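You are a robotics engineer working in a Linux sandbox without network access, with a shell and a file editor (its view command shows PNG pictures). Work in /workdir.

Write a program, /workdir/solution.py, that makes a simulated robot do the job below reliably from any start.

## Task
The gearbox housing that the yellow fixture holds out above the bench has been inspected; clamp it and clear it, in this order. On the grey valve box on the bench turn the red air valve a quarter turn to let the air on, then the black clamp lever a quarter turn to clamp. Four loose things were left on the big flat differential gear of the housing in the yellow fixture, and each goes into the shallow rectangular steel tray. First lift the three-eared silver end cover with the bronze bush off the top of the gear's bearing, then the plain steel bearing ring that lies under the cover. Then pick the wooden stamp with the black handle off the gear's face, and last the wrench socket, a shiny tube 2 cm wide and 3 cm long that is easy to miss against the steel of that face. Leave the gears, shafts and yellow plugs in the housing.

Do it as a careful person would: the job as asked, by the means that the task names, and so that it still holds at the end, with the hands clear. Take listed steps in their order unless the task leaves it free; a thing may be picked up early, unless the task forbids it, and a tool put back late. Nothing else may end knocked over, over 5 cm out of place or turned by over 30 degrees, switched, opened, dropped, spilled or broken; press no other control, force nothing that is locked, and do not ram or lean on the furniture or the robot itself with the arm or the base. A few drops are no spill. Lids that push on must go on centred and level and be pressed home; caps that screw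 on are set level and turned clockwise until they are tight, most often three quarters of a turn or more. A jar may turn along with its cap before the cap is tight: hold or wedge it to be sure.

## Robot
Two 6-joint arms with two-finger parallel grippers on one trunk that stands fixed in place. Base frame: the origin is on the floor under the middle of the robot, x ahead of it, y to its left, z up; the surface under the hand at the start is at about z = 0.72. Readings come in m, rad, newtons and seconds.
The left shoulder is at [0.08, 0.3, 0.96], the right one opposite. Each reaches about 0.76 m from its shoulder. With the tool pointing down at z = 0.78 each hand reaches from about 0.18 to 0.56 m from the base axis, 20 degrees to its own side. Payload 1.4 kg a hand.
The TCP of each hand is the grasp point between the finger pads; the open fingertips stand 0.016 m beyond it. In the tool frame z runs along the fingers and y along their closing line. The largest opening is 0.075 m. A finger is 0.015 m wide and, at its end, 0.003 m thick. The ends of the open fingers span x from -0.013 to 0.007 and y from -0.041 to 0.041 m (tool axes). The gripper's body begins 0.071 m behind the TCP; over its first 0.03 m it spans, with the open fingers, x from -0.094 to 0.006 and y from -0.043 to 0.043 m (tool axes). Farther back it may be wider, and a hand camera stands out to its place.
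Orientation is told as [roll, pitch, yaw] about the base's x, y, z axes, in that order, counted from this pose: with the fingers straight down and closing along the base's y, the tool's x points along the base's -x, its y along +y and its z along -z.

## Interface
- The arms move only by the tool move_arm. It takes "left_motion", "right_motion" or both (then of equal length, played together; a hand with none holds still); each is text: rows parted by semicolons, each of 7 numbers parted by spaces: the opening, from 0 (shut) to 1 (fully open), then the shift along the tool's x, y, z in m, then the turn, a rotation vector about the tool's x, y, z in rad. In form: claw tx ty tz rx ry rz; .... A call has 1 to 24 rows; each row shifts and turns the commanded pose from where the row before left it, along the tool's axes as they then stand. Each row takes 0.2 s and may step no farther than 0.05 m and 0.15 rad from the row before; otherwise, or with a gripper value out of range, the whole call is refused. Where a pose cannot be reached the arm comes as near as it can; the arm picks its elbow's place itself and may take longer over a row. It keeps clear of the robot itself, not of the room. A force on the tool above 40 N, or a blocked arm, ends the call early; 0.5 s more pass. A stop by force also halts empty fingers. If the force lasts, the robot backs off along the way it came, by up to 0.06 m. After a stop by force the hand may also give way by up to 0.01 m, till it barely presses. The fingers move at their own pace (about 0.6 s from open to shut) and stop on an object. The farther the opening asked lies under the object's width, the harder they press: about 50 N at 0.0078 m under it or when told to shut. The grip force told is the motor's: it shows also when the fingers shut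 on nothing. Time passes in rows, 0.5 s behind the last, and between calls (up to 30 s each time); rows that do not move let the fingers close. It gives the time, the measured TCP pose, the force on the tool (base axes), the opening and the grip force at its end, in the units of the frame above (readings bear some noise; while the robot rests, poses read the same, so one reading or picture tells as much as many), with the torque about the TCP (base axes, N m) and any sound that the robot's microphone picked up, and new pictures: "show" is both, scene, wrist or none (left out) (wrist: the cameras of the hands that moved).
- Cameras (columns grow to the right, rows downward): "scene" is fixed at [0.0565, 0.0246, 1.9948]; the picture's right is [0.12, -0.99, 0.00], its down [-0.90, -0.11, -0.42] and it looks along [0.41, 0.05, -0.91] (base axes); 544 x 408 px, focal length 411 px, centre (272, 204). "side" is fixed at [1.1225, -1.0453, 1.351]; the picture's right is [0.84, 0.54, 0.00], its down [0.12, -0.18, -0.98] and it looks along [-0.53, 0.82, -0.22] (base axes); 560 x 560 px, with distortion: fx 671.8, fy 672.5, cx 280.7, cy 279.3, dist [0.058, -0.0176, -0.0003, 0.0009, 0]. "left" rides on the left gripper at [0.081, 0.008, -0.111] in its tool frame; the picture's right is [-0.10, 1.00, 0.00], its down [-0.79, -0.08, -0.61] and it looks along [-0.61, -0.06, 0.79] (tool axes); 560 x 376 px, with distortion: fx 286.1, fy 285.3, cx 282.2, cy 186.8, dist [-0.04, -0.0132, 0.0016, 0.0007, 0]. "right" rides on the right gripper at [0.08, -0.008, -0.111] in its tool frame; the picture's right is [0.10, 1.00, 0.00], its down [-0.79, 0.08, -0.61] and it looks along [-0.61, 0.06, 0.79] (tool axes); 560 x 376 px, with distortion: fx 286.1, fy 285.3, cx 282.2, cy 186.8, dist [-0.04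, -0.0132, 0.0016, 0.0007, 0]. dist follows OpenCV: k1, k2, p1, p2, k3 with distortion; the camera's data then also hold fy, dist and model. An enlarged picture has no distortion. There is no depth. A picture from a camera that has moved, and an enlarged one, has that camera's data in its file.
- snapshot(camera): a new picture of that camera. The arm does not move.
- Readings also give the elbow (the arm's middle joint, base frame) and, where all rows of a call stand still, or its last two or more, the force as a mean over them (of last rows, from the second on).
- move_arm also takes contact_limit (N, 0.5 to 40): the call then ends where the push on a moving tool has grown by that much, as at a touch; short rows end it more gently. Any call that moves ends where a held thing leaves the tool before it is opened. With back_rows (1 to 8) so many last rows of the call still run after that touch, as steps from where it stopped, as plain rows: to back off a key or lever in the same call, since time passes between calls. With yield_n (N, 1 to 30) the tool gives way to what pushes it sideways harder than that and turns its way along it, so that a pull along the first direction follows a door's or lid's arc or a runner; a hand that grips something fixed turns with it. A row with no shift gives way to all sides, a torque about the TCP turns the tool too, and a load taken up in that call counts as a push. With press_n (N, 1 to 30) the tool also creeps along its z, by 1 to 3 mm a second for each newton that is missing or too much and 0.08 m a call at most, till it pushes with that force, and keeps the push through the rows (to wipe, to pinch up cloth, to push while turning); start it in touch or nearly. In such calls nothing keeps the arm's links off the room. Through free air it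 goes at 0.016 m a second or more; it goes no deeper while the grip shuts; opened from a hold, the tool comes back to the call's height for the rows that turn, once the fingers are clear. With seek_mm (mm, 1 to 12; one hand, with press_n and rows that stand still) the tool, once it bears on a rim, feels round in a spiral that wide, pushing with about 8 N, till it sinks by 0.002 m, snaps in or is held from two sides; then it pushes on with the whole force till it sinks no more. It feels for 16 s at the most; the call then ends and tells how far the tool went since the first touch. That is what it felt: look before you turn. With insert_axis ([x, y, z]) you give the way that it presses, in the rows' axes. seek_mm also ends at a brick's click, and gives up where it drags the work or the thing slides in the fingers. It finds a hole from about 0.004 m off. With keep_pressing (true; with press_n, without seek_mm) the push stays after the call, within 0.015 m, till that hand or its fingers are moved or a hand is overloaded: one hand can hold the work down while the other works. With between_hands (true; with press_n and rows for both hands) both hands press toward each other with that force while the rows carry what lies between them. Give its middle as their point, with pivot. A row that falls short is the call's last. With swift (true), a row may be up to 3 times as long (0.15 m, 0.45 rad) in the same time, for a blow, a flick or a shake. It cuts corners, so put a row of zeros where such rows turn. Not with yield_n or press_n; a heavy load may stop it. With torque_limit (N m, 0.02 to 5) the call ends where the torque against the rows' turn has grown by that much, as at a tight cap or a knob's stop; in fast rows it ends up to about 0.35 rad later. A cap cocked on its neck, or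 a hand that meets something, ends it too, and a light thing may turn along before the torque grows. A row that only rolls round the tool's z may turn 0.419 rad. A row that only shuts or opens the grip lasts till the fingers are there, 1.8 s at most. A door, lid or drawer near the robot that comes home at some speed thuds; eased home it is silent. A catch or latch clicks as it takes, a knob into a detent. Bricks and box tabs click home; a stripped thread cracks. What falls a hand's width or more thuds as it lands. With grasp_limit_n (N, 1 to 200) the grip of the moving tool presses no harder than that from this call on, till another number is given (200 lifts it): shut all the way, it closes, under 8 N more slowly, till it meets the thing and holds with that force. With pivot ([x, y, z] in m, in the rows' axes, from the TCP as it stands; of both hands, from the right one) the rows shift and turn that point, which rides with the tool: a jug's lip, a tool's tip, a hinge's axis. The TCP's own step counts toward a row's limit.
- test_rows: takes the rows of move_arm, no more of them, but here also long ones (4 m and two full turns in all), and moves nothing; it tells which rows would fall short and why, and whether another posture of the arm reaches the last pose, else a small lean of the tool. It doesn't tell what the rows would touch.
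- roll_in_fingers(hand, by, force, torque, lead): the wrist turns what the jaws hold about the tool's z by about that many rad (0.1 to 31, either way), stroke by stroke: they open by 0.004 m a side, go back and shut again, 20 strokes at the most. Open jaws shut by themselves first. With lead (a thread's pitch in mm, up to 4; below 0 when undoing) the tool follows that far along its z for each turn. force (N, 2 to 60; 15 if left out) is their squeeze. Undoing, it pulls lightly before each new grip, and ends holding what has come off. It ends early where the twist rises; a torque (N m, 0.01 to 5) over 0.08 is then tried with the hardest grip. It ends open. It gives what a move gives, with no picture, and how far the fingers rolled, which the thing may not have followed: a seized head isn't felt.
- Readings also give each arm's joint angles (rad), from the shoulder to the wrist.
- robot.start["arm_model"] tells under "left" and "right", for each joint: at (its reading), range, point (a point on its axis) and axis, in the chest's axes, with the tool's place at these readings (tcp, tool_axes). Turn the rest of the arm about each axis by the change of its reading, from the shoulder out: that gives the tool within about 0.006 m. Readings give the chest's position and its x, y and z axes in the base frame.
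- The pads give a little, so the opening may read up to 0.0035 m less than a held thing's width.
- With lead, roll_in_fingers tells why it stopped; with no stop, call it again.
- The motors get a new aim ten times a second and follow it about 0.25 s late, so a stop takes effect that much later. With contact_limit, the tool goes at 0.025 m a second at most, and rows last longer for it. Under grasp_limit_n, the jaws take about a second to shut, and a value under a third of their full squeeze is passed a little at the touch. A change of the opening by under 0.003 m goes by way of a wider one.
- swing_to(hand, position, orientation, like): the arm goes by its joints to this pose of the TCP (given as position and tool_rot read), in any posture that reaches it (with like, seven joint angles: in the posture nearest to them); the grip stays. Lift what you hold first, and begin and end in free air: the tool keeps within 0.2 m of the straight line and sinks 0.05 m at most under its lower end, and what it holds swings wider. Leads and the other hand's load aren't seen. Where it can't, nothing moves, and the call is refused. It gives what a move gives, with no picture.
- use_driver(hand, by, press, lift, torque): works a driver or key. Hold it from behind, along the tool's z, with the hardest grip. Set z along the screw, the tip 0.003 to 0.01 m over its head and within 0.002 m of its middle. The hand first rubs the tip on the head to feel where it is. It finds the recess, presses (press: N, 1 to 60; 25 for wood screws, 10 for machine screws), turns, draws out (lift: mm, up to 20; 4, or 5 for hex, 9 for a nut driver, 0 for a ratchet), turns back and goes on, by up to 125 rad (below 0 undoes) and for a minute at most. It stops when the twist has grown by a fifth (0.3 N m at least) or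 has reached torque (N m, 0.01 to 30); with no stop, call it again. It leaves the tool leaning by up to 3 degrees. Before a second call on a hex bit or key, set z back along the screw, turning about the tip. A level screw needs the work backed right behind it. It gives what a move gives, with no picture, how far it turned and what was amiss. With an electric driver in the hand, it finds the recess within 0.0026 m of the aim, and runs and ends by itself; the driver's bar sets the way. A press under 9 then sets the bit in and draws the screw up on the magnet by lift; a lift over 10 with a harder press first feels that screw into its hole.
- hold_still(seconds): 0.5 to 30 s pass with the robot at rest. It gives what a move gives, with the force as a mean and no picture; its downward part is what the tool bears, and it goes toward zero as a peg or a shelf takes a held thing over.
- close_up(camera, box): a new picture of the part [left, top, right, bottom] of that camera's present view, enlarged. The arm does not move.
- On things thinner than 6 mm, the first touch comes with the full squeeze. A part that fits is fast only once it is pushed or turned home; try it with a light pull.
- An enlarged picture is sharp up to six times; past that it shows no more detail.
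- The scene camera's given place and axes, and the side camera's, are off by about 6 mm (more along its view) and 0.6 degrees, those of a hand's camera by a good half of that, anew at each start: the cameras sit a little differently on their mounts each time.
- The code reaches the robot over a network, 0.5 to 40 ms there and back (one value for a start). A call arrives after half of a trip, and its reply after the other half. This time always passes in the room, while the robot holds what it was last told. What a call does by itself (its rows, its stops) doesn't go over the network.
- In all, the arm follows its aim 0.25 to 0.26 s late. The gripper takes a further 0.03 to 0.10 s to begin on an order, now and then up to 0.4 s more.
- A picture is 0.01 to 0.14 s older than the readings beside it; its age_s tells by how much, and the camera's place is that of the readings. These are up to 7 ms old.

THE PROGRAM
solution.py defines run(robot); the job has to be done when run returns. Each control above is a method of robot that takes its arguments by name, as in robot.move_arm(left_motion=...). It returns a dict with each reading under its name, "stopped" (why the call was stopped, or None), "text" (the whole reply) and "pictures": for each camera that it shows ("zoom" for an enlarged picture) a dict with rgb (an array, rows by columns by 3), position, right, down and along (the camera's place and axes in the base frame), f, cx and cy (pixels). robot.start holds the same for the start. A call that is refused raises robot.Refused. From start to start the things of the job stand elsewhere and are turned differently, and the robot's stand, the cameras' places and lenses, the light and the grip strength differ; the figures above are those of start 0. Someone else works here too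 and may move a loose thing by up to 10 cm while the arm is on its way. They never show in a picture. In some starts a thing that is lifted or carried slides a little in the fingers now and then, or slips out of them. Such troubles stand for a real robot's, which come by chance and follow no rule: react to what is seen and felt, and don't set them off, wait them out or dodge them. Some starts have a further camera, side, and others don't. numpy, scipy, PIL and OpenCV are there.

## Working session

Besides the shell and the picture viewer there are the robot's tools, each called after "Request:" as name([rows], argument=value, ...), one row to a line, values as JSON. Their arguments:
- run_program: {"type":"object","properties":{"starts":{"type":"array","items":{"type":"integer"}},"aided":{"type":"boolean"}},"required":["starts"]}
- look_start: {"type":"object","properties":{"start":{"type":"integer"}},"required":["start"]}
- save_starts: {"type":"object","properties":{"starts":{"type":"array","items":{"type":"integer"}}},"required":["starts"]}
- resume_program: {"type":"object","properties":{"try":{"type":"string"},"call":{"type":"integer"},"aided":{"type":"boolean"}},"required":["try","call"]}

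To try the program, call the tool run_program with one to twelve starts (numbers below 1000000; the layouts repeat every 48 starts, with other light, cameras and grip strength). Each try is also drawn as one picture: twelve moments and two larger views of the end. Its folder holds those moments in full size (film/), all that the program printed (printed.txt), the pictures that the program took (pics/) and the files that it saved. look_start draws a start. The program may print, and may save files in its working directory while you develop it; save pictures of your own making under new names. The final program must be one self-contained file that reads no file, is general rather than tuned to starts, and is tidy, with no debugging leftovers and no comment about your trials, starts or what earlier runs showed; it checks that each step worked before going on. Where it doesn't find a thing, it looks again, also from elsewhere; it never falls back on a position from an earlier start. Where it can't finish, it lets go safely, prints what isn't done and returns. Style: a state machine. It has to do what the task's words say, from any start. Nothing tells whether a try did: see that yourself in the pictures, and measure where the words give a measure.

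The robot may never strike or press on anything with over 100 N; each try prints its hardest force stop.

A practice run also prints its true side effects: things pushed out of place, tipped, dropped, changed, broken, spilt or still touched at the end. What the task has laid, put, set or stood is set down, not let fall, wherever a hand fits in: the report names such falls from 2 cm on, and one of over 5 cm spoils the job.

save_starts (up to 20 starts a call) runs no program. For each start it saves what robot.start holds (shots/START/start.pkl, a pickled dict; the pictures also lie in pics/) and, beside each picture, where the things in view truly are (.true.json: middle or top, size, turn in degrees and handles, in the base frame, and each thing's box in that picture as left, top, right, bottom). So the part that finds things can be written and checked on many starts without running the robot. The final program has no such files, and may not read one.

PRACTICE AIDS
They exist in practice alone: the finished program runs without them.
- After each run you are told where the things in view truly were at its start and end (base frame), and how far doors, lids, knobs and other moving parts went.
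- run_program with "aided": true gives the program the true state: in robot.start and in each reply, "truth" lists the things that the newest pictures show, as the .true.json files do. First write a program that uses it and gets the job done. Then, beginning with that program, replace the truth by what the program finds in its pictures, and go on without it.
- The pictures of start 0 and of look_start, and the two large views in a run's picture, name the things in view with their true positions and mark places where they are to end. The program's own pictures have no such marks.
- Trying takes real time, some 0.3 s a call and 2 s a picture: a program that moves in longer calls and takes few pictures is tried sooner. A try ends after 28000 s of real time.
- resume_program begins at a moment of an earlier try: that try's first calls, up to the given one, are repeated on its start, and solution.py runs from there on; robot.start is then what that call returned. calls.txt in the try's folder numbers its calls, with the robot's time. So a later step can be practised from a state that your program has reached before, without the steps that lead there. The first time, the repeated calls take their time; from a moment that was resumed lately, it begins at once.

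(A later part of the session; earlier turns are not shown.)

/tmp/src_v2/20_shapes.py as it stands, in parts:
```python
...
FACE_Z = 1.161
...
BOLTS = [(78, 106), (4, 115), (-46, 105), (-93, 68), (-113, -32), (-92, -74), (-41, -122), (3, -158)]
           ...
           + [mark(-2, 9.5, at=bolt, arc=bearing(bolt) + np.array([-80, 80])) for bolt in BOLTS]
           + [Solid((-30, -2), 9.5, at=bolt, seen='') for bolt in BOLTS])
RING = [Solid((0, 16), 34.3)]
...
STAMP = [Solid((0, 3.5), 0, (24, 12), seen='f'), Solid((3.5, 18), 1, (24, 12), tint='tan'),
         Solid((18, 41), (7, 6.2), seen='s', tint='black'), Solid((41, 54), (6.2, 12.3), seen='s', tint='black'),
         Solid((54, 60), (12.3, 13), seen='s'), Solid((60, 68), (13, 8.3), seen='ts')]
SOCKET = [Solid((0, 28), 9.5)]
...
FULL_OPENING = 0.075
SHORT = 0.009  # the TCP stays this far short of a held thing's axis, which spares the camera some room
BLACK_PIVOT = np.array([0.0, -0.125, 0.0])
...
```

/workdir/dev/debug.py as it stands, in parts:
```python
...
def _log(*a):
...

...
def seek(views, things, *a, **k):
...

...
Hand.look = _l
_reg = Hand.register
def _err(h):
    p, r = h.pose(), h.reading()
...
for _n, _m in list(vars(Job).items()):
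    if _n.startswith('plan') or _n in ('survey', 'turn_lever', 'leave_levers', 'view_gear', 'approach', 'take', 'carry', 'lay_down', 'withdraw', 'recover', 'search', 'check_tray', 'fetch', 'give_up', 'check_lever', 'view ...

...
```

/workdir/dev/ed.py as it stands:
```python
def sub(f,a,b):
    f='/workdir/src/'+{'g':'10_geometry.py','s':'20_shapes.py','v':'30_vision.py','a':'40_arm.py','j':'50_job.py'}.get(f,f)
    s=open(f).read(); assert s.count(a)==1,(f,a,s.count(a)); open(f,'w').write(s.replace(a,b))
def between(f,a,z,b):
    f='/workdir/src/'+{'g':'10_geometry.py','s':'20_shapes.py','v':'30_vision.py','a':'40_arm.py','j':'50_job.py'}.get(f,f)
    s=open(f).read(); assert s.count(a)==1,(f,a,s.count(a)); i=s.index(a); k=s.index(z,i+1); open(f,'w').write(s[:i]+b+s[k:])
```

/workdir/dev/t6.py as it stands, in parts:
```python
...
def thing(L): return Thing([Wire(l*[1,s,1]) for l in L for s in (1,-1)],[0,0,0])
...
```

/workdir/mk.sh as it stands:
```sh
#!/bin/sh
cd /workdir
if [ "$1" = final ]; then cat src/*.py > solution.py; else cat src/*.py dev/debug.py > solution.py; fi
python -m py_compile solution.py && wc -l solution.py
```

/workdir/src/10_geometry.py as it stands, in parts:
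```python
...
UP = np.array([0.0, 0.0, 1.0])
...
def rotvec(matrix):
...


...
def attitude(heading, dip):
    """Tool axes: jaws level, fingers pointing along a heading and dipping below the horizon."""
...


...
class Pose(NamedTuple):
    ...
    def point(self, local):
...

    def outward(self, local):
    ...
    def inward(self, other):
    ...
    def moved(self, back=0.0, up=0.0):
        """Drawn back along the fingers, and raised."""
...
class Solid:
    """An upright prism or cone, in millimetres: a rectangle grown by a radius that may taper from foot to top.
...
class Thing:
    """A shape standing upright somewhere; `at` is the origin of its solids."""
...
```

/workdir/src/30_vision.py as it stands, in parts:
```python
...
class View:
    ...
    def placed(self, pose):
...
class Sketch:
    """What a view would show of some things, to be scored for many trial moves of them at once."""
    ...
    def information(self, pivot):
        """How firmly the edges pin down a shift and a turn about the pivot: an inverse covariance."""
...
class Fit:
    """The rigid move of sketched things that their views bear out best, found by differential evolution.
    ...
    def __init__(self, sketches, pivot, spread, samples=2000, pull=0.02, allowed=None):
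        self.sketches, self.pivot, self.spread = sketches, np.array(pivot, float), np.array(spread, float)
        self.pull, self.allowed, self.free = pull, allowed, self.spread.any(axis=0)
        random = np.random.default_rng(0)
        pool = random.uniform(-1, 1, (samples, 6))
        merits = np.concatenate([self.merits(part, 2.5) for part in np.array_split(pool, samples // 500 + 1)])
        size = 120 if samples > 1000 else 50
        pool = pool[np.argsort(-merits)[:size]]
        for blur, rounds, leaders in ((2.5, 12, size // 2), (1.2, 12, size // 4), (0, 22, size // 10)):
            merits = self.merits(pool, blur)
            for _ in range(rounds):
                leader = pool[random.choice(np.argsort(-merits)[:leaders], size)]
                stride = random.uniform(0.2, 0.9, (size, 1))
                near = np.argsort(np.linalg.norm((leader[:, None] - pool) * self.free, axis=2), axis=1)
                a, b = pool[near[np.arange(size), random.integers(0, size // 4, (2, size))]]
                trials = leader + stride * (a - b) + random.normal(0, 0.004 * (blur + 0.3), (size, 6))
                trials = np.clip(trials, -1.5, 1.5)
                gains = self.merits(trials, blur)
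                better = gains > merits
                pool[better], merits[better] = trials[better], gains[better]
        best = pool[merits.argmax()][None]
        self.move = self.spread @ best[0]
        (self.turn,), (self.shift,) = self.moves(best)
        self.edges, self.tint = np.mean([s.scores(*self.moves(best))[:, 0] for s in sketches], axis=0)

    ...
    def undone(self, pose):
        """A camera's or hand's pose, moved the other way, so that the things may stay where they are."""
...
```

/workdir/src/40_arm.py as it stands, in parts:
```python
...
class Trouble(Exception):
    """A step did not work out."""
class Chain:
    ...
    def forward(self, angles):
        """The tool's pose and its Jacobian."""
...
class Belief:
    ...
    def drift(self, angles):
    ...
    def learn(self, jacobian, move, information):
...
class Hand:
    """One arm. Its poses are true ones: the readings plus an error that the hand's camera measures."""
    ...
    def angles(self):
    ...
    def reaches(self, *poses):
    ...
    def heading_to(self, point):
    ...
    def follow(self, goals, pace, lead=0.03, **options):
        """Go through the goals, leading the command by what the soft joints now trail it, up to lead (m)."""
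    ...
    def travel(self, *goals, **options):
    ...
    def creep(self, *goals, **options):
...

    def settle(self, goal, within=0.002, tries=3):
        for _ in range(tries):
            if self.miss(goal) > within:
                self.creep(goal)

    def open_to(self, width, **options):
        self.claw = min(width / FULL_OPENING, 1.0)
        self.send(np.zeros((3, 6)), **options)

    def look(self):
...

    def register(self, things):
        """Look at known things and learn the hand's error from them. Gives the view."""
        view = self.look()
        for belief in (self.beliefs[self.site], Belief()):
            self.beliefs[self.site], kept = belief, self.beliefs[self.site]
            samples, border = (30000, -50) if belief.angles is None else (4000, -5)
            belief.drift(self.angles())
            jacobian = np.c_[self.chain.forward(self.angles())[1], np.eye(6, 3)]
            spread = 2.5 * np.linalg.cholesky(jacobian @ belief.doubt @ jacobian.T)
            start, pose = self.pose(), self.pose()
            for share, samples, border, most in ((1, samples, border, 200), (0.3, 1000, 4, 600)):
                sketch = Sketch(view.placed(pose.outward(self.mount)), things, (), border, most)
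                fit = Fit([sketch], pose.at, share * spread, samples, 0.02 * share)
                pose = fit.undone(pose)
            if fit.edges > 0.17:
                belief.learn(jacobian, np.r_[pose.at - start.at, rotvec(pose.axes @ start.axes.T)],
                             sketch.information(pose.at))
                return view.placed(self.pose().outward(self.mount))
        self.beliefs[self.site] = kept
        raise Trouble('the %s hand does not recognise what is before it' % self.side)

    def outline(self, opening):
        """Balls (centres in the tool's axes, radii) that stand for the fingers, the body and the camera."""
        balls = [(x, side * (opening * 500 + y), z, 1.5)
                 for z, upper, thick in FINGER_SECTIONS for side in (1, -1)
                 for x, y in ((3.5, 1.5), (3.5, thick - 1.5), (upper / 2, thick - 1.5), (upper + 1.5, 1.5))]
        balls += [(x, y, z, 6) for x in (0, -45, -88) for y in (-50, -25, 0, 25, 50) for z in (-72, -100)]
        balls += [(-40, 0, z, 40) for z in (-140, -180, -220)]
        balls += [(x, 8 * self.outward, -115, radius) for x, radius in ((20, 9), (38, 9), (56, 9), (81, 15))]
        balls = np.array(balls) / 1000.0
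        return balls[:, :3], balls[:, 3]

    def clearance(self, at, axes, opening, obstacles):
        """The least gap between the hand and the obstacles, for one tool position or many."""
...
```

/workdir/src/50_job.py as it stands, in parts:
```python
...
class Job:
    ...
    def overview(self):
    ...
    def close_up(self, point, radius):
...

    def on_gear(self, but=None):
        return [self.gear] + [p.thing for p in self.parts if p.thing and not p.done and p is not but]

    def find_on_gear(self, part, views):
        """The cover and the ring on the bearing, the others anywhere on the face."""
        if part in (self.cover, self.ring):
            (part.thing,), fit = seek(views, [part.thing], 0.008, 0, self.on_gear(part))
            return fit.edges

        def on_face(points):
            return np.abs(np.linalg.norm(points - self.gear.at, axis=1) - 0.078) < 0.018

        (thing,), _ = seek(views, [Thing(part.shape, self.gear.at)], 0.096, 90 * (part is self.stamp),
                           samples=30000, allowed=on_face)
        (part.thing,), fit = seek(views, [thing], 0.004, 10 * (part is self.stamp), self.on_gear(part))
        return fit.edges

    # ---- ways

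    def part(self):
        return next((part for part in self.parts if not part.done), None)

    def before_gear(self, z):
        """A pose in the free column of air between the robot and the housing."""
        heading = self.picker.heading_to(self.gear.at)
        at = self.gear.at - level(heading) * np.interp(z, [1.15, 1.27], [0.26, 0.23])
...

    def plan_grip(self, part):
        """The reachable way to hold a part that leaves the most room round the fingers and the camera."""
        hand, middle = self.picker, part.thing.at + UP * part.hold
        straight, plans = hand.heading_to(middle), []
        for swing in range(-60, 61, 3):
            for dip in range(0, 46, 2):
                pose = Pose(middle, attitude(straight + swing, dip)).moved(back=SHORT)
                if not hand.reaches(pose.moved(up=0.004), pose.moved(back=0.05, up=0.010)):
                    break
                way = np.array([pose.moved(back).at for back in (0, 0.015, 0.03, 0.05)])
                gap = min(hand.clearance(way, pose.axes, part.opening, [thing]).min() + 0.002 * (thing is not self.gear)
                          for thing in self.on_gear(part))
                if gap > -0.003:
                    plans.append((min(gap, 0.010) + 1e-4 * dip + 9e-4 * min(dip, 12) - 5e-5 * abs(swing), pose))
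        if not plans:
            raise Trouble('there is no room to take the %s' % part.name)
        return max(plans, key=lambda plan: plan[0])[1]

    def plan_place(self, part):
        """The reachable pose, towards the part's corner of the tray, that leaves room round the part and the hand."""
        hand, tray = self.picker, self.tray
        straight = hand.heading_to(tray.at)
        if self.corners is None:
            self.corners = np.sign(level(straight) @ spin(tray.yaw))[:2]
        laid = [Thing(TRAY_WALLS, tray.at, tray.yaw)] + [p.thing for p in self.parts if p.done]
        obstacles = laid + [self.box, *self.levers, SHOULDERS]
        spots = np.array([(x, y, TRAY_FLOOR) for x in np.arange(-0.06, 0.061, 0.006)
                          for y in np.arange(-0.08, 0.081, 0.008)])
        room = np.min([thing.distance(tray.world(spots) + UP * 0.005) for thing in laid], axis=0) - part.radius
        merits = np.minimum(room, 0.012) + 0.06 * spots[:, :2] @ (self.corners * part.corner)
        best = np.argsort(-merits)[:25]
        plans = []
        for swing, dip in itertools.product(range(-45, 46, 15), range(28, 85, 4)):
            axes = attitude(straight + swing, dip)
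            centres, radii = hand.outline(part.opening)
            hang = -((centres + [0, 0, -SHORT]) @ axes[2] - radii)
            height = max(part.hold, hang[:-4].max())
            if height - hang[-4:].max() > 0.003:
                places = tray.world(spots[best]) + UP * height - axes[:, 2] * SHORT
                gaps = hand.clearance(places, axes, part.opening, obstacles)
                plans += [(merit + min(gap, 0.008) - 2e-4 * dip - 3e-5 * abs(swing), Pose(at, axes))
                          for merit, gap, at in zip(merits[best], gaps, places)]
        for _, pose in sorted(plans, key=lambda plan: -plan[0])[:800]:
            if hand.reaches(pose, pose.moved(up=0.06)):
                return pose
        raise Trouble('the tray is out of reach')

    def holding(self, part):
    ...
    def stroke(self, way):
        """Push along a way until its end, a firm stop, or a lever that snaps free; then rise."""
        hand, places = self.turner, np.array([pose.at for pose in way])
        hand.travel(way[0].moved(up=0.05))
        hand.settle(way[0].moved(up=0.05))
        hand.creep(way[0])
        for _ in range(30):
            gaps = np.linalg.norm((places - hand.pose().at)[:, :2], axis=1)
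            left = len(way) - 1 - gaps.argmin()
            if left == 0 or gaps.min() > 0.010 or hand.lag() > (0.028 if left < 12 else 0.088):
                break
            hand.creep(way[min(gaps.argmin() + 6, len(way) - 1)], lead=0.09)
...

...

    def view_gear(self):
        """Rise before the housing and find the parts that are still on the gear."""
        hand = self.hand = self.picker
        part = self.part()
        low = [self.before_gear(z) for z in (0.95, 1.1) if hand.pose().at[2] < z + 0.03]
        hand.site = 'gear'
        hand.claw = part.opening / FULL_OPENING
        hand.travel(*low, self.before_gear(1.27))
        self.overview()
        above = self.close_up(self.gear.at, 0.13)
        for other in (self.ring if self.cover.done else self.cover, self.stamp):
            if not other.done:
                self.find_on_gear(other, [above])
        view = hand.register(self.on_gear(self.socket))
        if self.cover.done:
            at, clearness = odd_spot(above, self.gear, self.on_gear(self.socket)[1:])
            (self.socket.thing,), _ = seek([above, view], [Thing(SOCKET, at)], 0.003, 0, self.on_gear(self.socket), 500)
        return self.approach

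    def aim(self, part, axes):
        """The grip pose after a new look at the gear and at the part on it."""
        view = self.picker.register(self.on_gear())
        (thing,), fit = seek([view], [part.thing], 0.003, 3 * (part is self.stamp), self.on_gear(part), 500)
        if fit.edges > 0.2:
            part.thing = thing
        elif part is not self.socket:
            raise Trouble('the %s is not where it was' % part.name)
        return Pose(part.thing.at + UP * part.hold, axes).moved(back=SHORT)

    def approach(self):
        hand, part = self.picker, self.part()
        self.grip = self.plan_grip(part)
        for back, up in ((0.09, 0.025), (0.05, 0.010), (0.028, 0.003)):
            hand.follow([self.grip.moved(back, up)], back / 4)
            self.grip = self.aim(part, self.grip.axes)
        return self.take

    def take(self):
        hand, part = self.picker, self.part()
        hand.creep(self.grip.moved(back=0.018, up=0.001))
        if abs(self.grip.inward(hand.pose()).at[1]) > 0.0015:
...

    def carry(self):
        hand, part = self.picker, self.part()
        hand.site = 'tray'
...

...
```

```bash
cd /workdir/dev; python - <<'E'
from ed import *
sub('v',"""        pool = random.uniform(-1, 1, (samples, 6))
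""","""        pool = random.uniform(-1, 1, (samples, 6))
        if allowed:
            pool = pool[allowed(self.pivot + pool @ self.spread[:3].T)]
""")
sub('s',"SHORT = 0.009 ","SHORT = 0.006 ")
sub('s',"[Solid((-30, -2), 9.5, at=bolt, seen='') for bolt in BOLTS]","[Solid((-30, -2), 3, at=bolt, seen='') for bolt in BOLTS]")
between('a',"    def register(self","    def outline(self",'''    def register(self, things, others=()):
        """Look at known things, which others may hide, and learn the hand's error from them. Gives the view."""
        view, belief = self.look(), self.beliefs[self.site]
        first = belief.angles is None
        belief.drift(self.angles())
        jacobian = np.c_[self.chain.forward(self.angles())[1], np.eye(6, 3)]
        spread = 2.5 * np.linalg.cholesky(jacobian @ belief.doubt @ jacobian.T)
        start = pose = self.pose()
        for share, samples, border, most in ((1, 30000, -50, 200) if first else (1, 4000, -5, 200), (0.3, 1000, 4, 600)):
            sketch = Sketch(view.placed(pose.outward(self.mount)), things, others, border, most)
            fit = Fit([sketch], pose.at, share * spread, samples, 0.02 * share)
            pose = fit.undone(pose)
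        if fit.edges < (0.24 if first else 0.2):
            del self.beliefs[self.site]
            raise Trouble('the %s hand does not recognise what is before it' % self.side)
        belief.learn(jacobian, np.r_[pose.at - start.at, rotvec(pose.axes @ start.axes.T)], sketch.information(pose.at))
        return view.placed(self.pose().outward(self.mount))

''')
between('a',"    def settle(self","    def open_to(self","")
sub('j',"""        hand.travel(way[0].moved(up=0.05))
        hand.settle(way[0].moved(up=0.05))
        hand.creep(way[0])
""","""        hand.travel(way[0].moved(up=0.065))
        hand.creep(way[0].moved(up=0.04))
        hand.creep(way[0])
""")
between('j',"    def find_on_gear(self","    # ---- ways",'''    def find_on_gear(self, part, view):
        """Whether a close-up shows the part on the gear: where it was last, or else anywhere on the face."""
        others = self.on_gear(part, self.socket)
        if part is self.socket:
            at, clearness = odd_spot(view, self.gear, others[1:])
            part.thing = Thing(SOCKET, at)
            return clearness > 1.2

        def on_face(points):
            return np.abs(np.linalg.norm(points - self.gear.at, axis=1) - 0.078) < 0.016

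        guess = part.thing
        for _ in range(2):
            if guess:
                (thing,), fit = seek([view], [guess], 0.008, 15 * (part is self.stamp), others)
                if fit.edges > 0.36:
                    part.thing = thing
                    return True
            if part is self.stamp:
                (guess,), _ = seek([view], [Thing(STAMP, self.gear.at)], 0.094, 90, samples=200000, allowed=on_face)
        return False

''')
sub('j',"""    def on_gear(self, but=None):
        return [self.gear] + [p.thing for p in self.parts if p.thing and not p.done and p is not but]""",
"""    def on_gear(self, *but):
        return [self.gear] + [p.thing for p in self.parts if p.thing and not p.done and p not in but]""")
between('j',"    def plan_grip(self","    def plan_place",'''    def plan_grip(self, part):
        """The reachable way to hold a part that leaves the most room round the fingers and the camera."""
        hand, middle = self.picker, part.thing.at + UP * part.hold
        straight, plans = hand.heading_to(middle), []
        for swing, short in itertools.product(range(-60, 61, 3), (SHORT - 0.002, SHORT + 0.002)):
            for dip in range(0, 46, 2):
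                pose = Pose(middle, attitude(straight + swing, dip)).moved(back=short)
                if not hand.reaches(pose.moved(up=0.003)):
                    break
                way = np.array([pose.moved(back, back / 3).at for back in (0, 0.012, 0.024, 0.04)])
                gap = min(hand.clearance(way, pose.axes, part.opening, [thing]).min() for thing in self.on_gear(part))
                if gap > -0.003:
                    merit = min(gap, 0.008) - short + 1e-4 * dip + 7e-4 * min(dip, 12) - 5e-5 * abs(swing)
                    plans.append((merit, pose))
        if not plans:
            raise Trouble('there is no room to take the %s' % part.name)
        return max(plans, key=lambda plan: plan[0])[1]

''')
between('j',"    def view_gear(self","    def carry(self",'''    def view_gear(self):
        """Rise before the housing and find the parts that are still on the gear."""
        hand = self.hand = self.picker
        part = self.part()
        low = [self.before_gear(z) for z in (0.95, 1.1) if hand.pose().at[2] < z + 0.03]
        hand.site = 'gear'
        hand.claw = part.opening / FULL_OPENING
        hand.travel(*low, self.before_gear(1.27))
        self.overview()
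        above = self.close_up(self.gear.at, 0.13)
        for other in (self.ring, self.stamp, self.socket) if self.cover.done else (self.cover, self.stamp):
            if not other.done and not self.find_on_gear(other, above) and other is part:
                raise Trouble('the %s is not on the gear' % part.name)
        self.register_gear()
        return self.approach

    def register_gear(self):
        return self.picker.register(self.on_gear(self.socket), self.on_gear(self.cover, self.ring, self.stamp)[1:])

    def approach(self):
        """Come near in stages, with the camera above the housing's rim, and look at each."""
        hand, part = self.picker, self.part()
        self.grip = self.plan_grip(part)
        for back in (0.09, 0.055, 0.034):
            pose = self.grip.moved(back, back / 3)
            hand.follow([pose.moved(up=max(FACE_Z + 0.004 - pose.point(hand.mount.at)[2], 0))], back / 4)
            view = self.register_gear()
            if part is not self.socket and seek([view], [part.thing], 0.002, 0, self.on_gear(part), 500)[1].edges < 0.17:
                raise Trouble('the %s is not where it was' % part.name)
        return self.close_in

    def close_in(self):
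        """Slide the open fingers round the part. Small corrections stick in the joints, so a miss starts afresh."""
        hand = self.picker
        hand.creep(self.grip.moved(0.018, 0.006))
        hand.creep(self.grip)
        down, aside, ahead = self.grip.inward(hand.pose()).at
        if abs(down) < 0.004 and abs(aside) < 0.004 and ahead > -0.003:
            return self.take
        hand.creep(self.grip.moved(0.05, 0.017))
        hand.creep(self.grip.moved(0.034, 0.011))
        return self.close_in

    def take(self):
        hand, part = self.picker, self.part()
        hand.open_to(0.0)
        if not self.holding(part):
            raise Trouble('the fingers did not get the %s' % part.name)
        hand.laden = True
        start = hand.pose()
        for _ in range(3):
            if hand.pose().at[2] < start.at[2] + 0.02:
                hand.creep(start.moved(0.006, 0.027))
        hand.travel(start.moved(0.06, 0.04), start.moved(0.11, 0.05), self.before_gear(1.27))
        return self.carry

''')
sub('../dev/debug.py',"'inspect', 'let_go')","'inspect', 'let_go', 'close_in')")
sub('../dev/debug.py',"_reg = Hand.register\n","""_odd = odd_spot
def odd_spot(*a):
    out = _odd(*a); _log('  odd_spot', out[0] * 1000, '%.2f' % out[1]); return out
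_reg = Hand.register
""")
E
cd ..; ./mk.sh
```

```text
1144 solution.py
```

Request:
run_program(starts=[4,0,8], aided=true)

```text
start 4: the program ran to its end; ended at 152 s after 100 calls; force stops 0; side effects: none; picture: runs/024_start4/film.png
truly, at the start (base frame, m): red air valve middle [0.63, -0.096, 0.794], turned to 0.0 degrees (shut 0.0, open 90.0); black clamp lever middle [0.646, -0.205, 0.794], turned to 90.0 degrees (shut 0.0, open 90.0); bearing end cover middle [0.68, 0.296, 1.227], turned -90.0 degrees; steel drip tray middle [0.426, -0.122, 0.732], turned -46.0 degrees; bearing outer ring middle [0.677, 0.299, 1.209], turned -90.0 degrees; inspection stamp middle [0.608, 0.258, 1.195], turned -59.0 degrees; socket middle [0.615, 0.34, 1.175], turned -90.0 degrees; taper roller bearing middle [0.61, 0.28, 0.735], turned -60.0 degrees; taper roller bearing middle [0.61, 0.36, 0.735], turned -90.0 degrees; taper roller bearing middle [0.61, 0.2, 0.735], turned -30.0 degrees; blue parts tray middle [0.66, 0.24, 0.729], turned -90.0 degrees; taper roller bearing middle [0.61, 0.12, 0.735], turned 0.0 degrees; differential gear middle [0.677, 0.299, 1.111], turned -39.0 degrees; gauge power key middle [0.678, -0.58, 0.855], slid to -0.0 (shut 0.0, open 0.002); short-pinion output shaft middle [0.732, 0.185, 1.082], turned -22.0 degrees; plugs drawer middle [0.436, -0.02, 0.597], slid to 0.0 (shut 0.0, open 0.36)
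truly, at the end (base frame, m): red air valve middle [0.646, -0.08, 0.794], turned to 90.0 degrees (shut 0.0, open 90.0); black clamp lever middle [0.63, -0.221, 0.794], turned to -0.0 degrees (shut 0.0, open 90.0); bearing end cover middle [0.666, 0.294, 1.227], turned -102.0 degrees; steel drip tray middle [0.426, -0.122, 0.732], turned -46.0 degrees; bearing outer ring middle [0.677, 0.298, 1.209], turned -91.0 degrees; inspection stamp middle [0.608, 0.259, 1.195], turned -59.0 degrees; socket middle [0.615, 0.34, 1.175], turned -90.0 degrees; bronze bush middle [0.666, 0.294, 1.238], slid to 0.0 (shut 0.0, open 0.011); differential gear middle [0.677, 0.299, 1.111], turned -39.0 degrees; short-pinion output shaft middle [0.732, 0.185, 1.082], turned -22.0 degrees; wide-gear output shaft middle [0.808, 0.311, 1.079], turned -5.0 degrees; gearbox housing middle [0.756, 0.268, 1.061], turned -39.0 degrees; yellow dust plug middle [0.793, 0.103, 1.151], turned -66.0 degrees; input shaft middle [0.836, 0.223, 1.125], turned 12.0 degrees; yellow dust plug middle [0.907, 0.277, 1.151], turned -66.0 degrees; yellow clamp jaw middle [0.954, 0.17, 1.191], slid to 0.0007 (shut -0.003, open 0.04)
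truly, parts that move: red air valve turns from 0 (shut) to 90 (open) degrees: 0 at the start, 0 to 90 on the way, 90 at the end; black clamp lever turns from 0 (shut) to 90 (open) degrees: 90 at the start, -0 to 90 on the way, -0 at the end; gauge power key slides from 0 (shut) to 2 (open) mm: -0 at the start, -0 to -0 on the way, -0 at the end; plugs drawer slides from 0 (shut) to 360 (open) mm: 0 at the start, 0 to 0 on the way, 0 at the end; gauge plunger slides from 0 (shut) to 37 (open) mm: -0 at the start, -0 to -0 on the way, -0 at the end; bronze bush slides from 0 (shut) to 11 (open) mm: 0 at the start, 0 to 0 on the way, 0 at the end; yellow clamp jaw slides from -3 (shut) to 40 (open) mm: 0.7 at the start, 0.7 to 0.7 on the way, 0.7 at the end
Not done: the end cover.
Not done: the bearing ring.
Not done: the stamp.
Not done: the socket.
[152.1] END real 181

start 0: the program ran to its end; ended at 333 s after 211 calls; force stops 0; side effects: none; picture: runs/024_start0/film.png
truly, at the start (base frame, m): red air valve middle [0.58, -0.146, 0.794], turned to 0.0 degrees (shut 0.0, open 90.0); black clamp lever middle [0.596, -0.255, 0.794], turned to 90.0 degrees (shut 0.0, open 90.0); bearing end cover middle [0.63, 0.246, 1.227], turned -90.0 degrees; steel drip tray middle [0.365, -0.03, 0.732], turned -38.0 degrees; bearing outer ring middle [0.627, 0.249, 1.209], turned -90.0 degrees; inspection stamp middle [0.558, 0.208, 1.195], turned -59.0 degrees; socket middle [0.565, 0.29, 1.175], turned -90.0 degrees; taper roller bearing middle [0.56, 0.31, 0.735], turned -90.0 degrees; taper roller bearing middle [0.56, 0.23, 0.735], turned -60.0 degrees; taper roller bearing middle [0.56, 0.15, 0.735], turned -30.0 degrees; blue parts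 tray middle [0.61, 0.19, 0.729], turned -90.0 degrees; plugs drawer middle [0.386, -0.07, 0.597], slid to 0.0 (shut 0.0, open 0.36); taper roller bearing middle [0.56, 0.07, 0.735], turned 0.0 degrees; bolts drawer middle [0.386, -0.57, 0.597], slid to 0.0 (shut 0.0, open 0.36); differential gear middle [0.627, 0.249, 1.111], turned -39.0 degrees; gauge plunger middle [0.64, -0.63, 0.801], slid to -0.0 (shut 0.0, open 0.037)
truly, at the end (base frame, m): red air valve middle [0.596, -0.13, 0.794], turned to 90.0 degrees (shut 0.0, open 90.0); black clamp lever middle [0.58, -0.271, 0.794], turned to -0.0 degrees (shut 0.0, open 90.0); bearing end cover middle [0.353, -0.075, 0.734], turned -128.0 degrees; steel drip tray middle [0.365, -0.03, 0.732], turned -38.0 degrees; bearing outer ring middle [0.364, 0.026, 0.732], turned -64.0 degrees; inspection stamp middle [0.428, -0.006, 0.758], turned -110.0 degrees; socket middle [0.293, -0.056, 0.738], turned -122.0 degrees; taper roller bearing middle [0.56, 0.31, 0.735], turned -90.0 degrees; taper roller bearing middle [0.56, 0.23, 0.735], turned -60.0 degrees; taper roller bearing middle [0.56, 0.15, 0.735], turned -30.0 degrees; differential gear middle [0.627, 0.249, 1.111], turned -39.0 degrees; blue parts tray middle [0.61, 0.19, 0.729], turned -90.0 degrees; taper roller bearing middle [0.56, 0.07, 0.735], turned 0.0 degrees; short-pinion output shaft middle [0.682, 0.135, 1.082], turned -22.0 degrees; gearbox housing middle [0.706, 0.218, 1.061], turned -39.0 degrees; wide-gear output shaft middle [0.758, 0.261, 1.079], turned -5.0 degrees
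truly, parts that move: red air valve turns from 0 (shut) to 90 (open) degrees: 0 at the start, 0 to 90 on the way, 90 at the end; black clamp lever turns from 0 (shut) to 90 (open) degrees: 90 at the start, -0 to 90 on the way, -0 at the end; plugs drawer slides from 0 (shut) to 360 (open) mm: 0 at the start, 0 to 0 on the way, 0 at the end; bolts drawer slides from 0 (shut) to 360 (open) mm: 0 at the start, 0 to 0 on the way, 0 at the end; gauge plunger slides from 0 (shut) to 37 (open) mm: -0 at the start, -0 to -0 on the way, -0 at the end; gauge lifting lever turns from 0 (shut) to 60 (open) degrees: -0 at the start, -0 to -0 on the way, -0 at the end; bronze bush slides from 0 (shut) to 11 (open) mm: 0 at the start, 0 to 0 on the way, 0 at the end; yellow clamp jaw slides from -3 (shut) to 40 (open) mm: 0.7 at the start, 0.7 to 0.7 on the way, 0.7 at the end
[332.9] END real 384

start 8: the program ran to its end; ended at 377 s after 236 calls; force stops 0; side effects: none; picture: runs/024_start8/film.png
truly, at the start (base frame, m): red air valve middle [0.53, -0.146, 0.794], turned to 0.0 degrees (shut 0.0, open 90.0); black clamp lever middle [0.546, -0.255, 0.794], turned to 90.0 degrees (shut 0.0, open 90.0); bearing end cover middle [0.58, 0.246, 1.227], turned -90.0 degrees; steel drip tray middle [0.307, -0.179, 0.732], turned -163.0 degrees; bearing outer ring middle [0.577, 0.249, 1.209], turned -90.0 degrees; inspection stamp middle [0.508, 0.208, 1.195], turned -59.0 degrees; socket middle [0.515, 0.29, 1.175], turned -90.0 degrees; taper roller bearing middle [0.51, 0.31, 0.735], turned -90.0 degrees; taper roller bearing middle [0.51, 0.23, 0.735], turned -60.0 degrees; taper roller bearing middle [0.51, 0.15, 0.735], turned -30.0 degrees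; blue parts tray middle [0.56, 0.19, 0.729], turned -90.0 degrees; taper roller bearing middle [0.51, 0.07, 0.735], turned 0.0 degrees; differential gear middle [0.577, 0.249, 1.111], turned -39.0 degrees; plugs drawer middle [0.336, -0.07, 0.597], slid to 0.0 (shut 0.0, open 0.36); gauge plunger middle [0.59, -0.63, 0.801], slid to -0.0 (shut 0.0, open 0.037); bolts drawer middle [0.336, -0.57, 0.597], slid to 0.0 (shut 0.0, open 0.36)
truly, at the end (base frame, m): red air valve middle [0.546, -0.13, 0.794], turned to 90.0 degrees (shut 0.0, open 90.0); black clamp lever middle [0.53, -0.271, 0.794], turned to -0.0 degrees (shut 0.0, open 90.0); bearing end cover middle [0.34, -0.216, 0.734], turned 166.0 degrees; steel drip tray middle [0.307, -0.179, 0.732], turned -163.0 degrees; bearing outer ring middle [0.271, -0.142, 0.732], turned -162.0 degrees; inspection stamp middle [0.326, -0.116, 0.758], turned -111.0 degrees; socket middle [0.483, 0.285, 1.168], turned -116.0 degrees; differential gear middle [0.577, 0.249, 1.111], turned -39.0 degrees; short-pinion output shaft middle [0.632, 0.135, 1.082], turned -22.0 degrees; gauge lifting lever middle [0.595, -0.674, 0.858], turned to -0.0 degrees (shut 0.0, open 60.0); gauge plunger middle [0.59, -0.63, 0.801], slid to -0.0 (shut 0.0, open 0.037); bolts drawer middle [0.336, -0.57, 0.597], slid to 0.0 (shut 0.0, open 0.36); bronze bush middle [0.34, -0.216, 0.745], slid to 0.0 (shut 0.0, open 0.011); wide-gear output shaft middle [0.708, 0.261, 1.079], turned -5.0 degrees; gearbox housing middle [0.656, 0.218, 1.061], turned -39.0 degrees; input shaft middle [0.168, 0.66, 1.357], turned -16.0 degrees
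truly, parts that move: red air valve turns from 0 (shut) to 90 (open) degrees: 0 at the start, 0 to 90 on the way, 90 at the end; black clamp lever turns from 0 (shut) to 90 (open) degrees: 90 at the start, -0 to 90 on the way, -0 at the end; plugs drawer slides from 0 (shut) to 360 (open) mm: 0 at the start, 0 to 0 on the way, 0 at the end; gauge plunger slides from 0 (shut) to 37 (open) mm: -0 at the start, -0 to -0 on the way, -0 at the end; bolts drawer slides from 0 (shut) to 360 (open) mm: 0 at the start, 0 to 0 on the way, 0 at the end; gauge lifting lever turns from 0 (shut) to 60 (open) degrees: -0 at the start, -0 to -0 on the way, -0 at the end; bronze bush slides from 0 (shut) to 11 (open) mm: 0 at the start, 0 to 0 on the way, 0 at the end; yellow clamp jaw slides from -3 (shut) to 40 (open) mm: 0.7 at the start, 0.7 to 0.7 on the way, 0.7 at the end
Setback: the fingers did not get the socket.
Setback: the socket is not on the gear.
Setback: the socket is not on the gear.
Setback: the socket is not on the gear.
Setback: the socket is not on the gear.
Setback: the socket is not on the gear.
Not done: the socket.
[377.2] END real 425
```

```bash
cd /workdir; wc -l src/*.py dev/debug.py; cat src/10_geometry.py src/20_shapes.py
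```

```text
  160 src/10_geometry.py
   52 src/20_shapes.py
  195 src/30_vision.py
  229 src/40_arm.py
  386 src/50_job.py
  122 dev/debug.py
 1144 total
import collections
import copy
import itertools
import math
import re
from typing import NamedTuple

import cv2
import numpy as np
from scipy.spatial.transform import Rotation

UP = np.array([0.0, 0.0, 1.0])
TOOL_DOWN = np.diag([-1.0, 1.0, -1.0])


# ---------------------------------------------------------------- geometry

def rot(vector):
    return cv2.Rodrigues(np.asarray(vector, float))[0]


def rotvec(matrix):
    return Rotation.from_matrix(matrix).as_rotvec()


def level(angle):
    """The level unit vector at a heading in degrees."""
    return np.array([math.cos(math.radians(angle)), math.sin(math.radians(angle)), 0.0])


def bearing(vector):
    return math.degrees(math.atan2(vector[1], vector[0]))


def wrap(angle):
    return (angle + 180.0) % 360.0 - 180.0


def spin(angle):
    return rot(UP * math.radians(angle))


def attitude(heading, dip):
    """Tool axes: jaws level, fingers pointing along a heading and dipping below the horizon."""
    return spin(heading) @ rot([0.0, math.radians(dip - 90.0), 0.0]) @ TOOL_DOWN


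def dip_of(axes):
    return -math.degrees(math.asin(axes[2, 2]))


def squared(axes):
    """The rotation nearest to rounded axes."""
    u, _, vt = np.linalg.svd(axes)
    return u @ vt


class Pose(NamedTuple):
    at: np.ndarray
    axes: np.ndarray

    def point(self, local):
        return self.at + self.axes @ local

    def outward(self, local):
        return Pose(self.point(local.at), self.axes @ local.axes)

    def inward(self, other):
        return Pose((other.at - self.at) @ self.axes, self.axes.T @ other.axes)

    def moved(self, back=0.0, up=0.0):
        """Drawn back along the fingers, and raised."""
        return Pose(self.point([0.0, 0.0, -back]) + UP * up, self.axes)


def sample_line(line, spacing):
    """Evenly spaced points of a polyline, each with a second point a little farther on."""
    run = np.r_[0, np.cumsum(np.linalg.norm(np.diff(line, axis=0), axis=1))]
    count = max(1, round(run[-1] / spacing))
    steps = (np.arange(count)[:, None] + 0.5) * run[-1] / count + [0.0, 3e-4]
    return np.stack([np.interp(steps, run, line[:, k]) for k in range(3)], -1)


class Solid:
    """An upright prism or cone, in millimetres: a rectangle grown by a radius that may taper from foot to top.

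    `seen` names the edges that show in pictures: foot, top, sides."""

    def __init__(self, z, radius=0.0, half=(0, 0), at=(0, 0), seen='fts', tint=None, filled=True, turn=0, arc=(0, 360)):
        self.z, self.radius = np.broadcast_to(z, 2) / 1000.0, np.broadcast_to(radius, 2) / 1000.0
        self.half, self.at = np.array(half) / 1000.0, np.array(at) / 1000.0
        self.seen, self.tint, self.filled, self.axes = seen, tint, filled, spin(turn)[:2, :2]
        angles = np.radians(np.linspace(*arc, 73) + 0.01)
        rays = np.stack([np.cos(angles), np.sin(angles)], 1)
        self.loops = [np.c_[(np.sign(rays) * self.half + radius * rays) @ self.axes.T + self.at, np.full(73, height)]
                      for radius, height in zip(self.radius, self.z)]
        self.middle = np.r_[self.at, self.z.mean()]

    def edges(self, eye, spacing):
        foot, top = self.loops
        shown = [line for line, key in zip(self.loops, 'ft') if key in self.seen]
        if 's' in self.seen:
            sight, middle = foot + top - 2 * eye, self.middle - eye
            spread = sight @ np.cross(middle, UP) / (sight @ middle)
            shown += [np.array([foot[i], top[i]]) for i in (spread.argmin(), spread.argmax())]
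        return np.concatenate([sample_line(line, spacing) for line in shown])

    def distance(self, points):
        flat = np.abs((points[..., :2] - self.at) @ self.axes) - self.half
        x, y, z = flat[..., 0], flat[..., 1], points[..., 2]
        across = (np.hypot(np.maximum(x, 0), np.maximum(y, 0)) + np.minimum(np.maximum(x, y), 0)
                  - np.interp(z, self.z, self.radius))
        along = np.maximum(self.z[0] - z, z - self.z[1])
        return np.where(along > 0, np.hypot(np.maximum(across, 0), along), across)


class Wire:
    """An edge through given points, in millimetres."""
    seen, tint, filled, middle = True, None, False, np.zeros(3)

    def __init__(self, points):
        self.points = np.array(points) / 1000.0

    def edges(self, eye, spacing):
        return sample_line(self.points, spacing)


class Thing:
    """A shape standing upright somewhere; `at` is the origin of its solids."""

    def __init__(self, shape, at, yaw=0.0):
        self.shape, self.at, self.yaw = shape, np.array(at, float), float(yaw)

    def world(self, local):
        return self.at + np.asarray(local, float) @ spin(self.yaw).T

    def local(self, points):
        return (points - self.at) @ spin(self.yaw)

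    def distance(self, points):
        local = self.local(points)
        return np.min([s.distance(local) for s in self.shape if s.filled] + [np.ones(local.shape[:-1])], axis=0)

    def hides(self, points, eye):
        sight = (eye - points) / np.linalg.norm(eye - points, axis=1, keepdims=True)
        rays = self.local(points[:, None] + sight[:, None] * np.geomspace(0.002, 0.13, 20)[:, None])
        hidden = np.zeros(len(points), bool)
        for solid in self.shape:
            if solid.filled:
                near = np.abs(rays[..., 2] - solid.middle[2]) < np.ptp(solid.z) / 2 - 0.0002
                hidden[np.nonzero(near)[0][solid.distance(rays[near]) < -0.0003]] = True
        return hidden

    def sketch(self, view, pixels):
        """Pairs of neighbouring points on the edges, with the tint and a spot inside the solid that each is on."""
        spacing = pixels * np.linalg.norm(self.at - view.eye) / view.f
        parts = [(solid, solid.edges(self.local(view.eye), spacing)) for solid in self.shape if solid.seen]
        return (self.world(np.concatenate([pairs for _, pairs in parts])),
                np.array([solid.tint for solid, pairs in parts for _ in pairs]),
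                self.world(np.concatenate([0.6 * pairs[:, 0] + 0.4 * solid.middle for solid, pairs in parts])))


# ---------------------------------------------------------------- shapes, in millimetres

def mark(z, radius=0.0, half=(0, 0), at=(0, 0), **more):
    """An outline that shows in pictures and takes no room."""
    return Solid(z, radius, half, at, seen='t', filled=False, **more)


BENCH_Z = 0.72
FACE_Z = 1.161
BOX_HEIGHT = 0.055
SEAT = 0.040

GEAR = [Solid((-30, 0), 92, seen='t'), mark(0, 82), Solid((-1, 9), (65, 62), seen='t'), mark(9, 55),
        Solid((17, 20), 35.5, seen='fs'), Solid((20, 36), (35.5, 31), seen='ts'), Solid((9, 40), 27, seen='s')]
BOLTS = [(78, 106), (4, 115), (-46, 105), (-93, 68), (-113, -32), (-92, -74), (-41, -122), (3, -158)]
HOUSING = ([Solid((-200, -2), 111, seen=''), Solid((-20, -2), 15, (12, 0), (-117, 9), seen='', turn=-4),
            mark(-2, 104, arc=(90, 215)), mark(-2, 7, at=(-130, 9)), mark(-2, 15, at=(-129, 9), arc=(85, 265)),
            Solid((-200, -2), 1, (110, 45), (10, -120), seen='', turn=-42),
            Solid((-30, 30), 31, at=(55, -114), seen=''), Solid((-30, 26), 31, at=(131, 12), seen='')]
           + [mark(-2, 4.5, at=bolt) for bolt in BOLTS]
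           + [mark(-2, 9.5, at=bolt, arc=bearing(bolt) + np.array([-80, 80])) for bolt in BOLTS]
           + [Solid((-30, -2), 3, at=bolt, seen='') for bolt in BOLTS])
RING = [Solid((0, 16), 34.3)]
COVER = [Solid((0, 9), 35), Solid((9, 20), 27), Solid((20, 31), 14.7, tint='tan')]
STAMP = [Solid((0, 3.5), 0, (24, 12), seen='f'), Solid((3.5, 18), 1, (24, 12), tint='tan'),
         Solid((18, 41), (7, 6.2), seen='s', tint='black'), Solid((41, 54), (6.2, 12.3), seen='s', tint='black'),
         Solid((54, 60), (12.3, 13), seen='s'), Solid((60, 68), (13, 8.3), seen='ts')]
SOCKET = [Solid((0, 28), 9.5)]
TRAY = [Solid((0, 25), 12, (73, 93), filled=False, seen='t'), mark(2, 6, (73, 93))]
VALVE_BOX = [Solid((-55, 0), 3, (66, 121), (25, -90)), mark(0, 0, (7.5, 40), (-31.5, -20)),
             mark(0, 0, (7.5, 45), (-31.5, -150)), Solid((-41, -11), 0, (0, 75), (-45.5, -90), filled=False)]


def lever(tint):
    return [Solid((0, 22), 10.5, seen='fs', tint=tint), Solid((14, 32), 2, (33.5, 3.5), (26, 0), tint=tint)]


FINGER_EDGES = [[(4.4, 41.2, 16.3), (4.4, 45, -8.7), (4.4, 61, -46.7)], [(4.4, 37.3, 13.3), (4.4, 42, -54.5)],
                [(1.4, 38.5, 17.3), (-1.6, 38, 16.5), (-7.6, 38, 14.3), (-19.6, 38.5, 2.3), (-32.8, 39, -12.7),
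                 (-48, 40.4, -29)], [(4.4, 45, -61.2), (4.4, 60, -60.9)]]
OPEN_FINGERS = [Wire(np.array(edge) * [1, side, 1]) for edge in FINGER_EDGES for side in (1, -1)]
FINGER_SECTIONS = [(15, -8, 3.5), (8, -14, 4.5), (0, -21, 6), (-9, -29, 7.5), (-20, -39, 12), (-32, -50, 17),
                   (-46, -62, 23.5), (-60, -70, 23.5)]  # place along the finger, upper edge, thickness
FULL_OPENING = 0.075
SHORT = 0.006  # the TCP stays this far short of a held thing's axis, which spares the camera some room
BLACK_PIVOT = np.array([0.0, -0.125, 0.0])
TRAY_FLOOR = 0.004
TRAY_WALLS = [Solid((0, 25), 1, half, at, seen='') for side in (1, -1)
              for half, at in (((2, 104), (82 * side, 0)), ((84, 2), (0, 102 * side)))]
SHOULDERS = Thing([Solid((820, 905), 10, (125, 420), (50, 0), seen='')], np.zeros(3))
```

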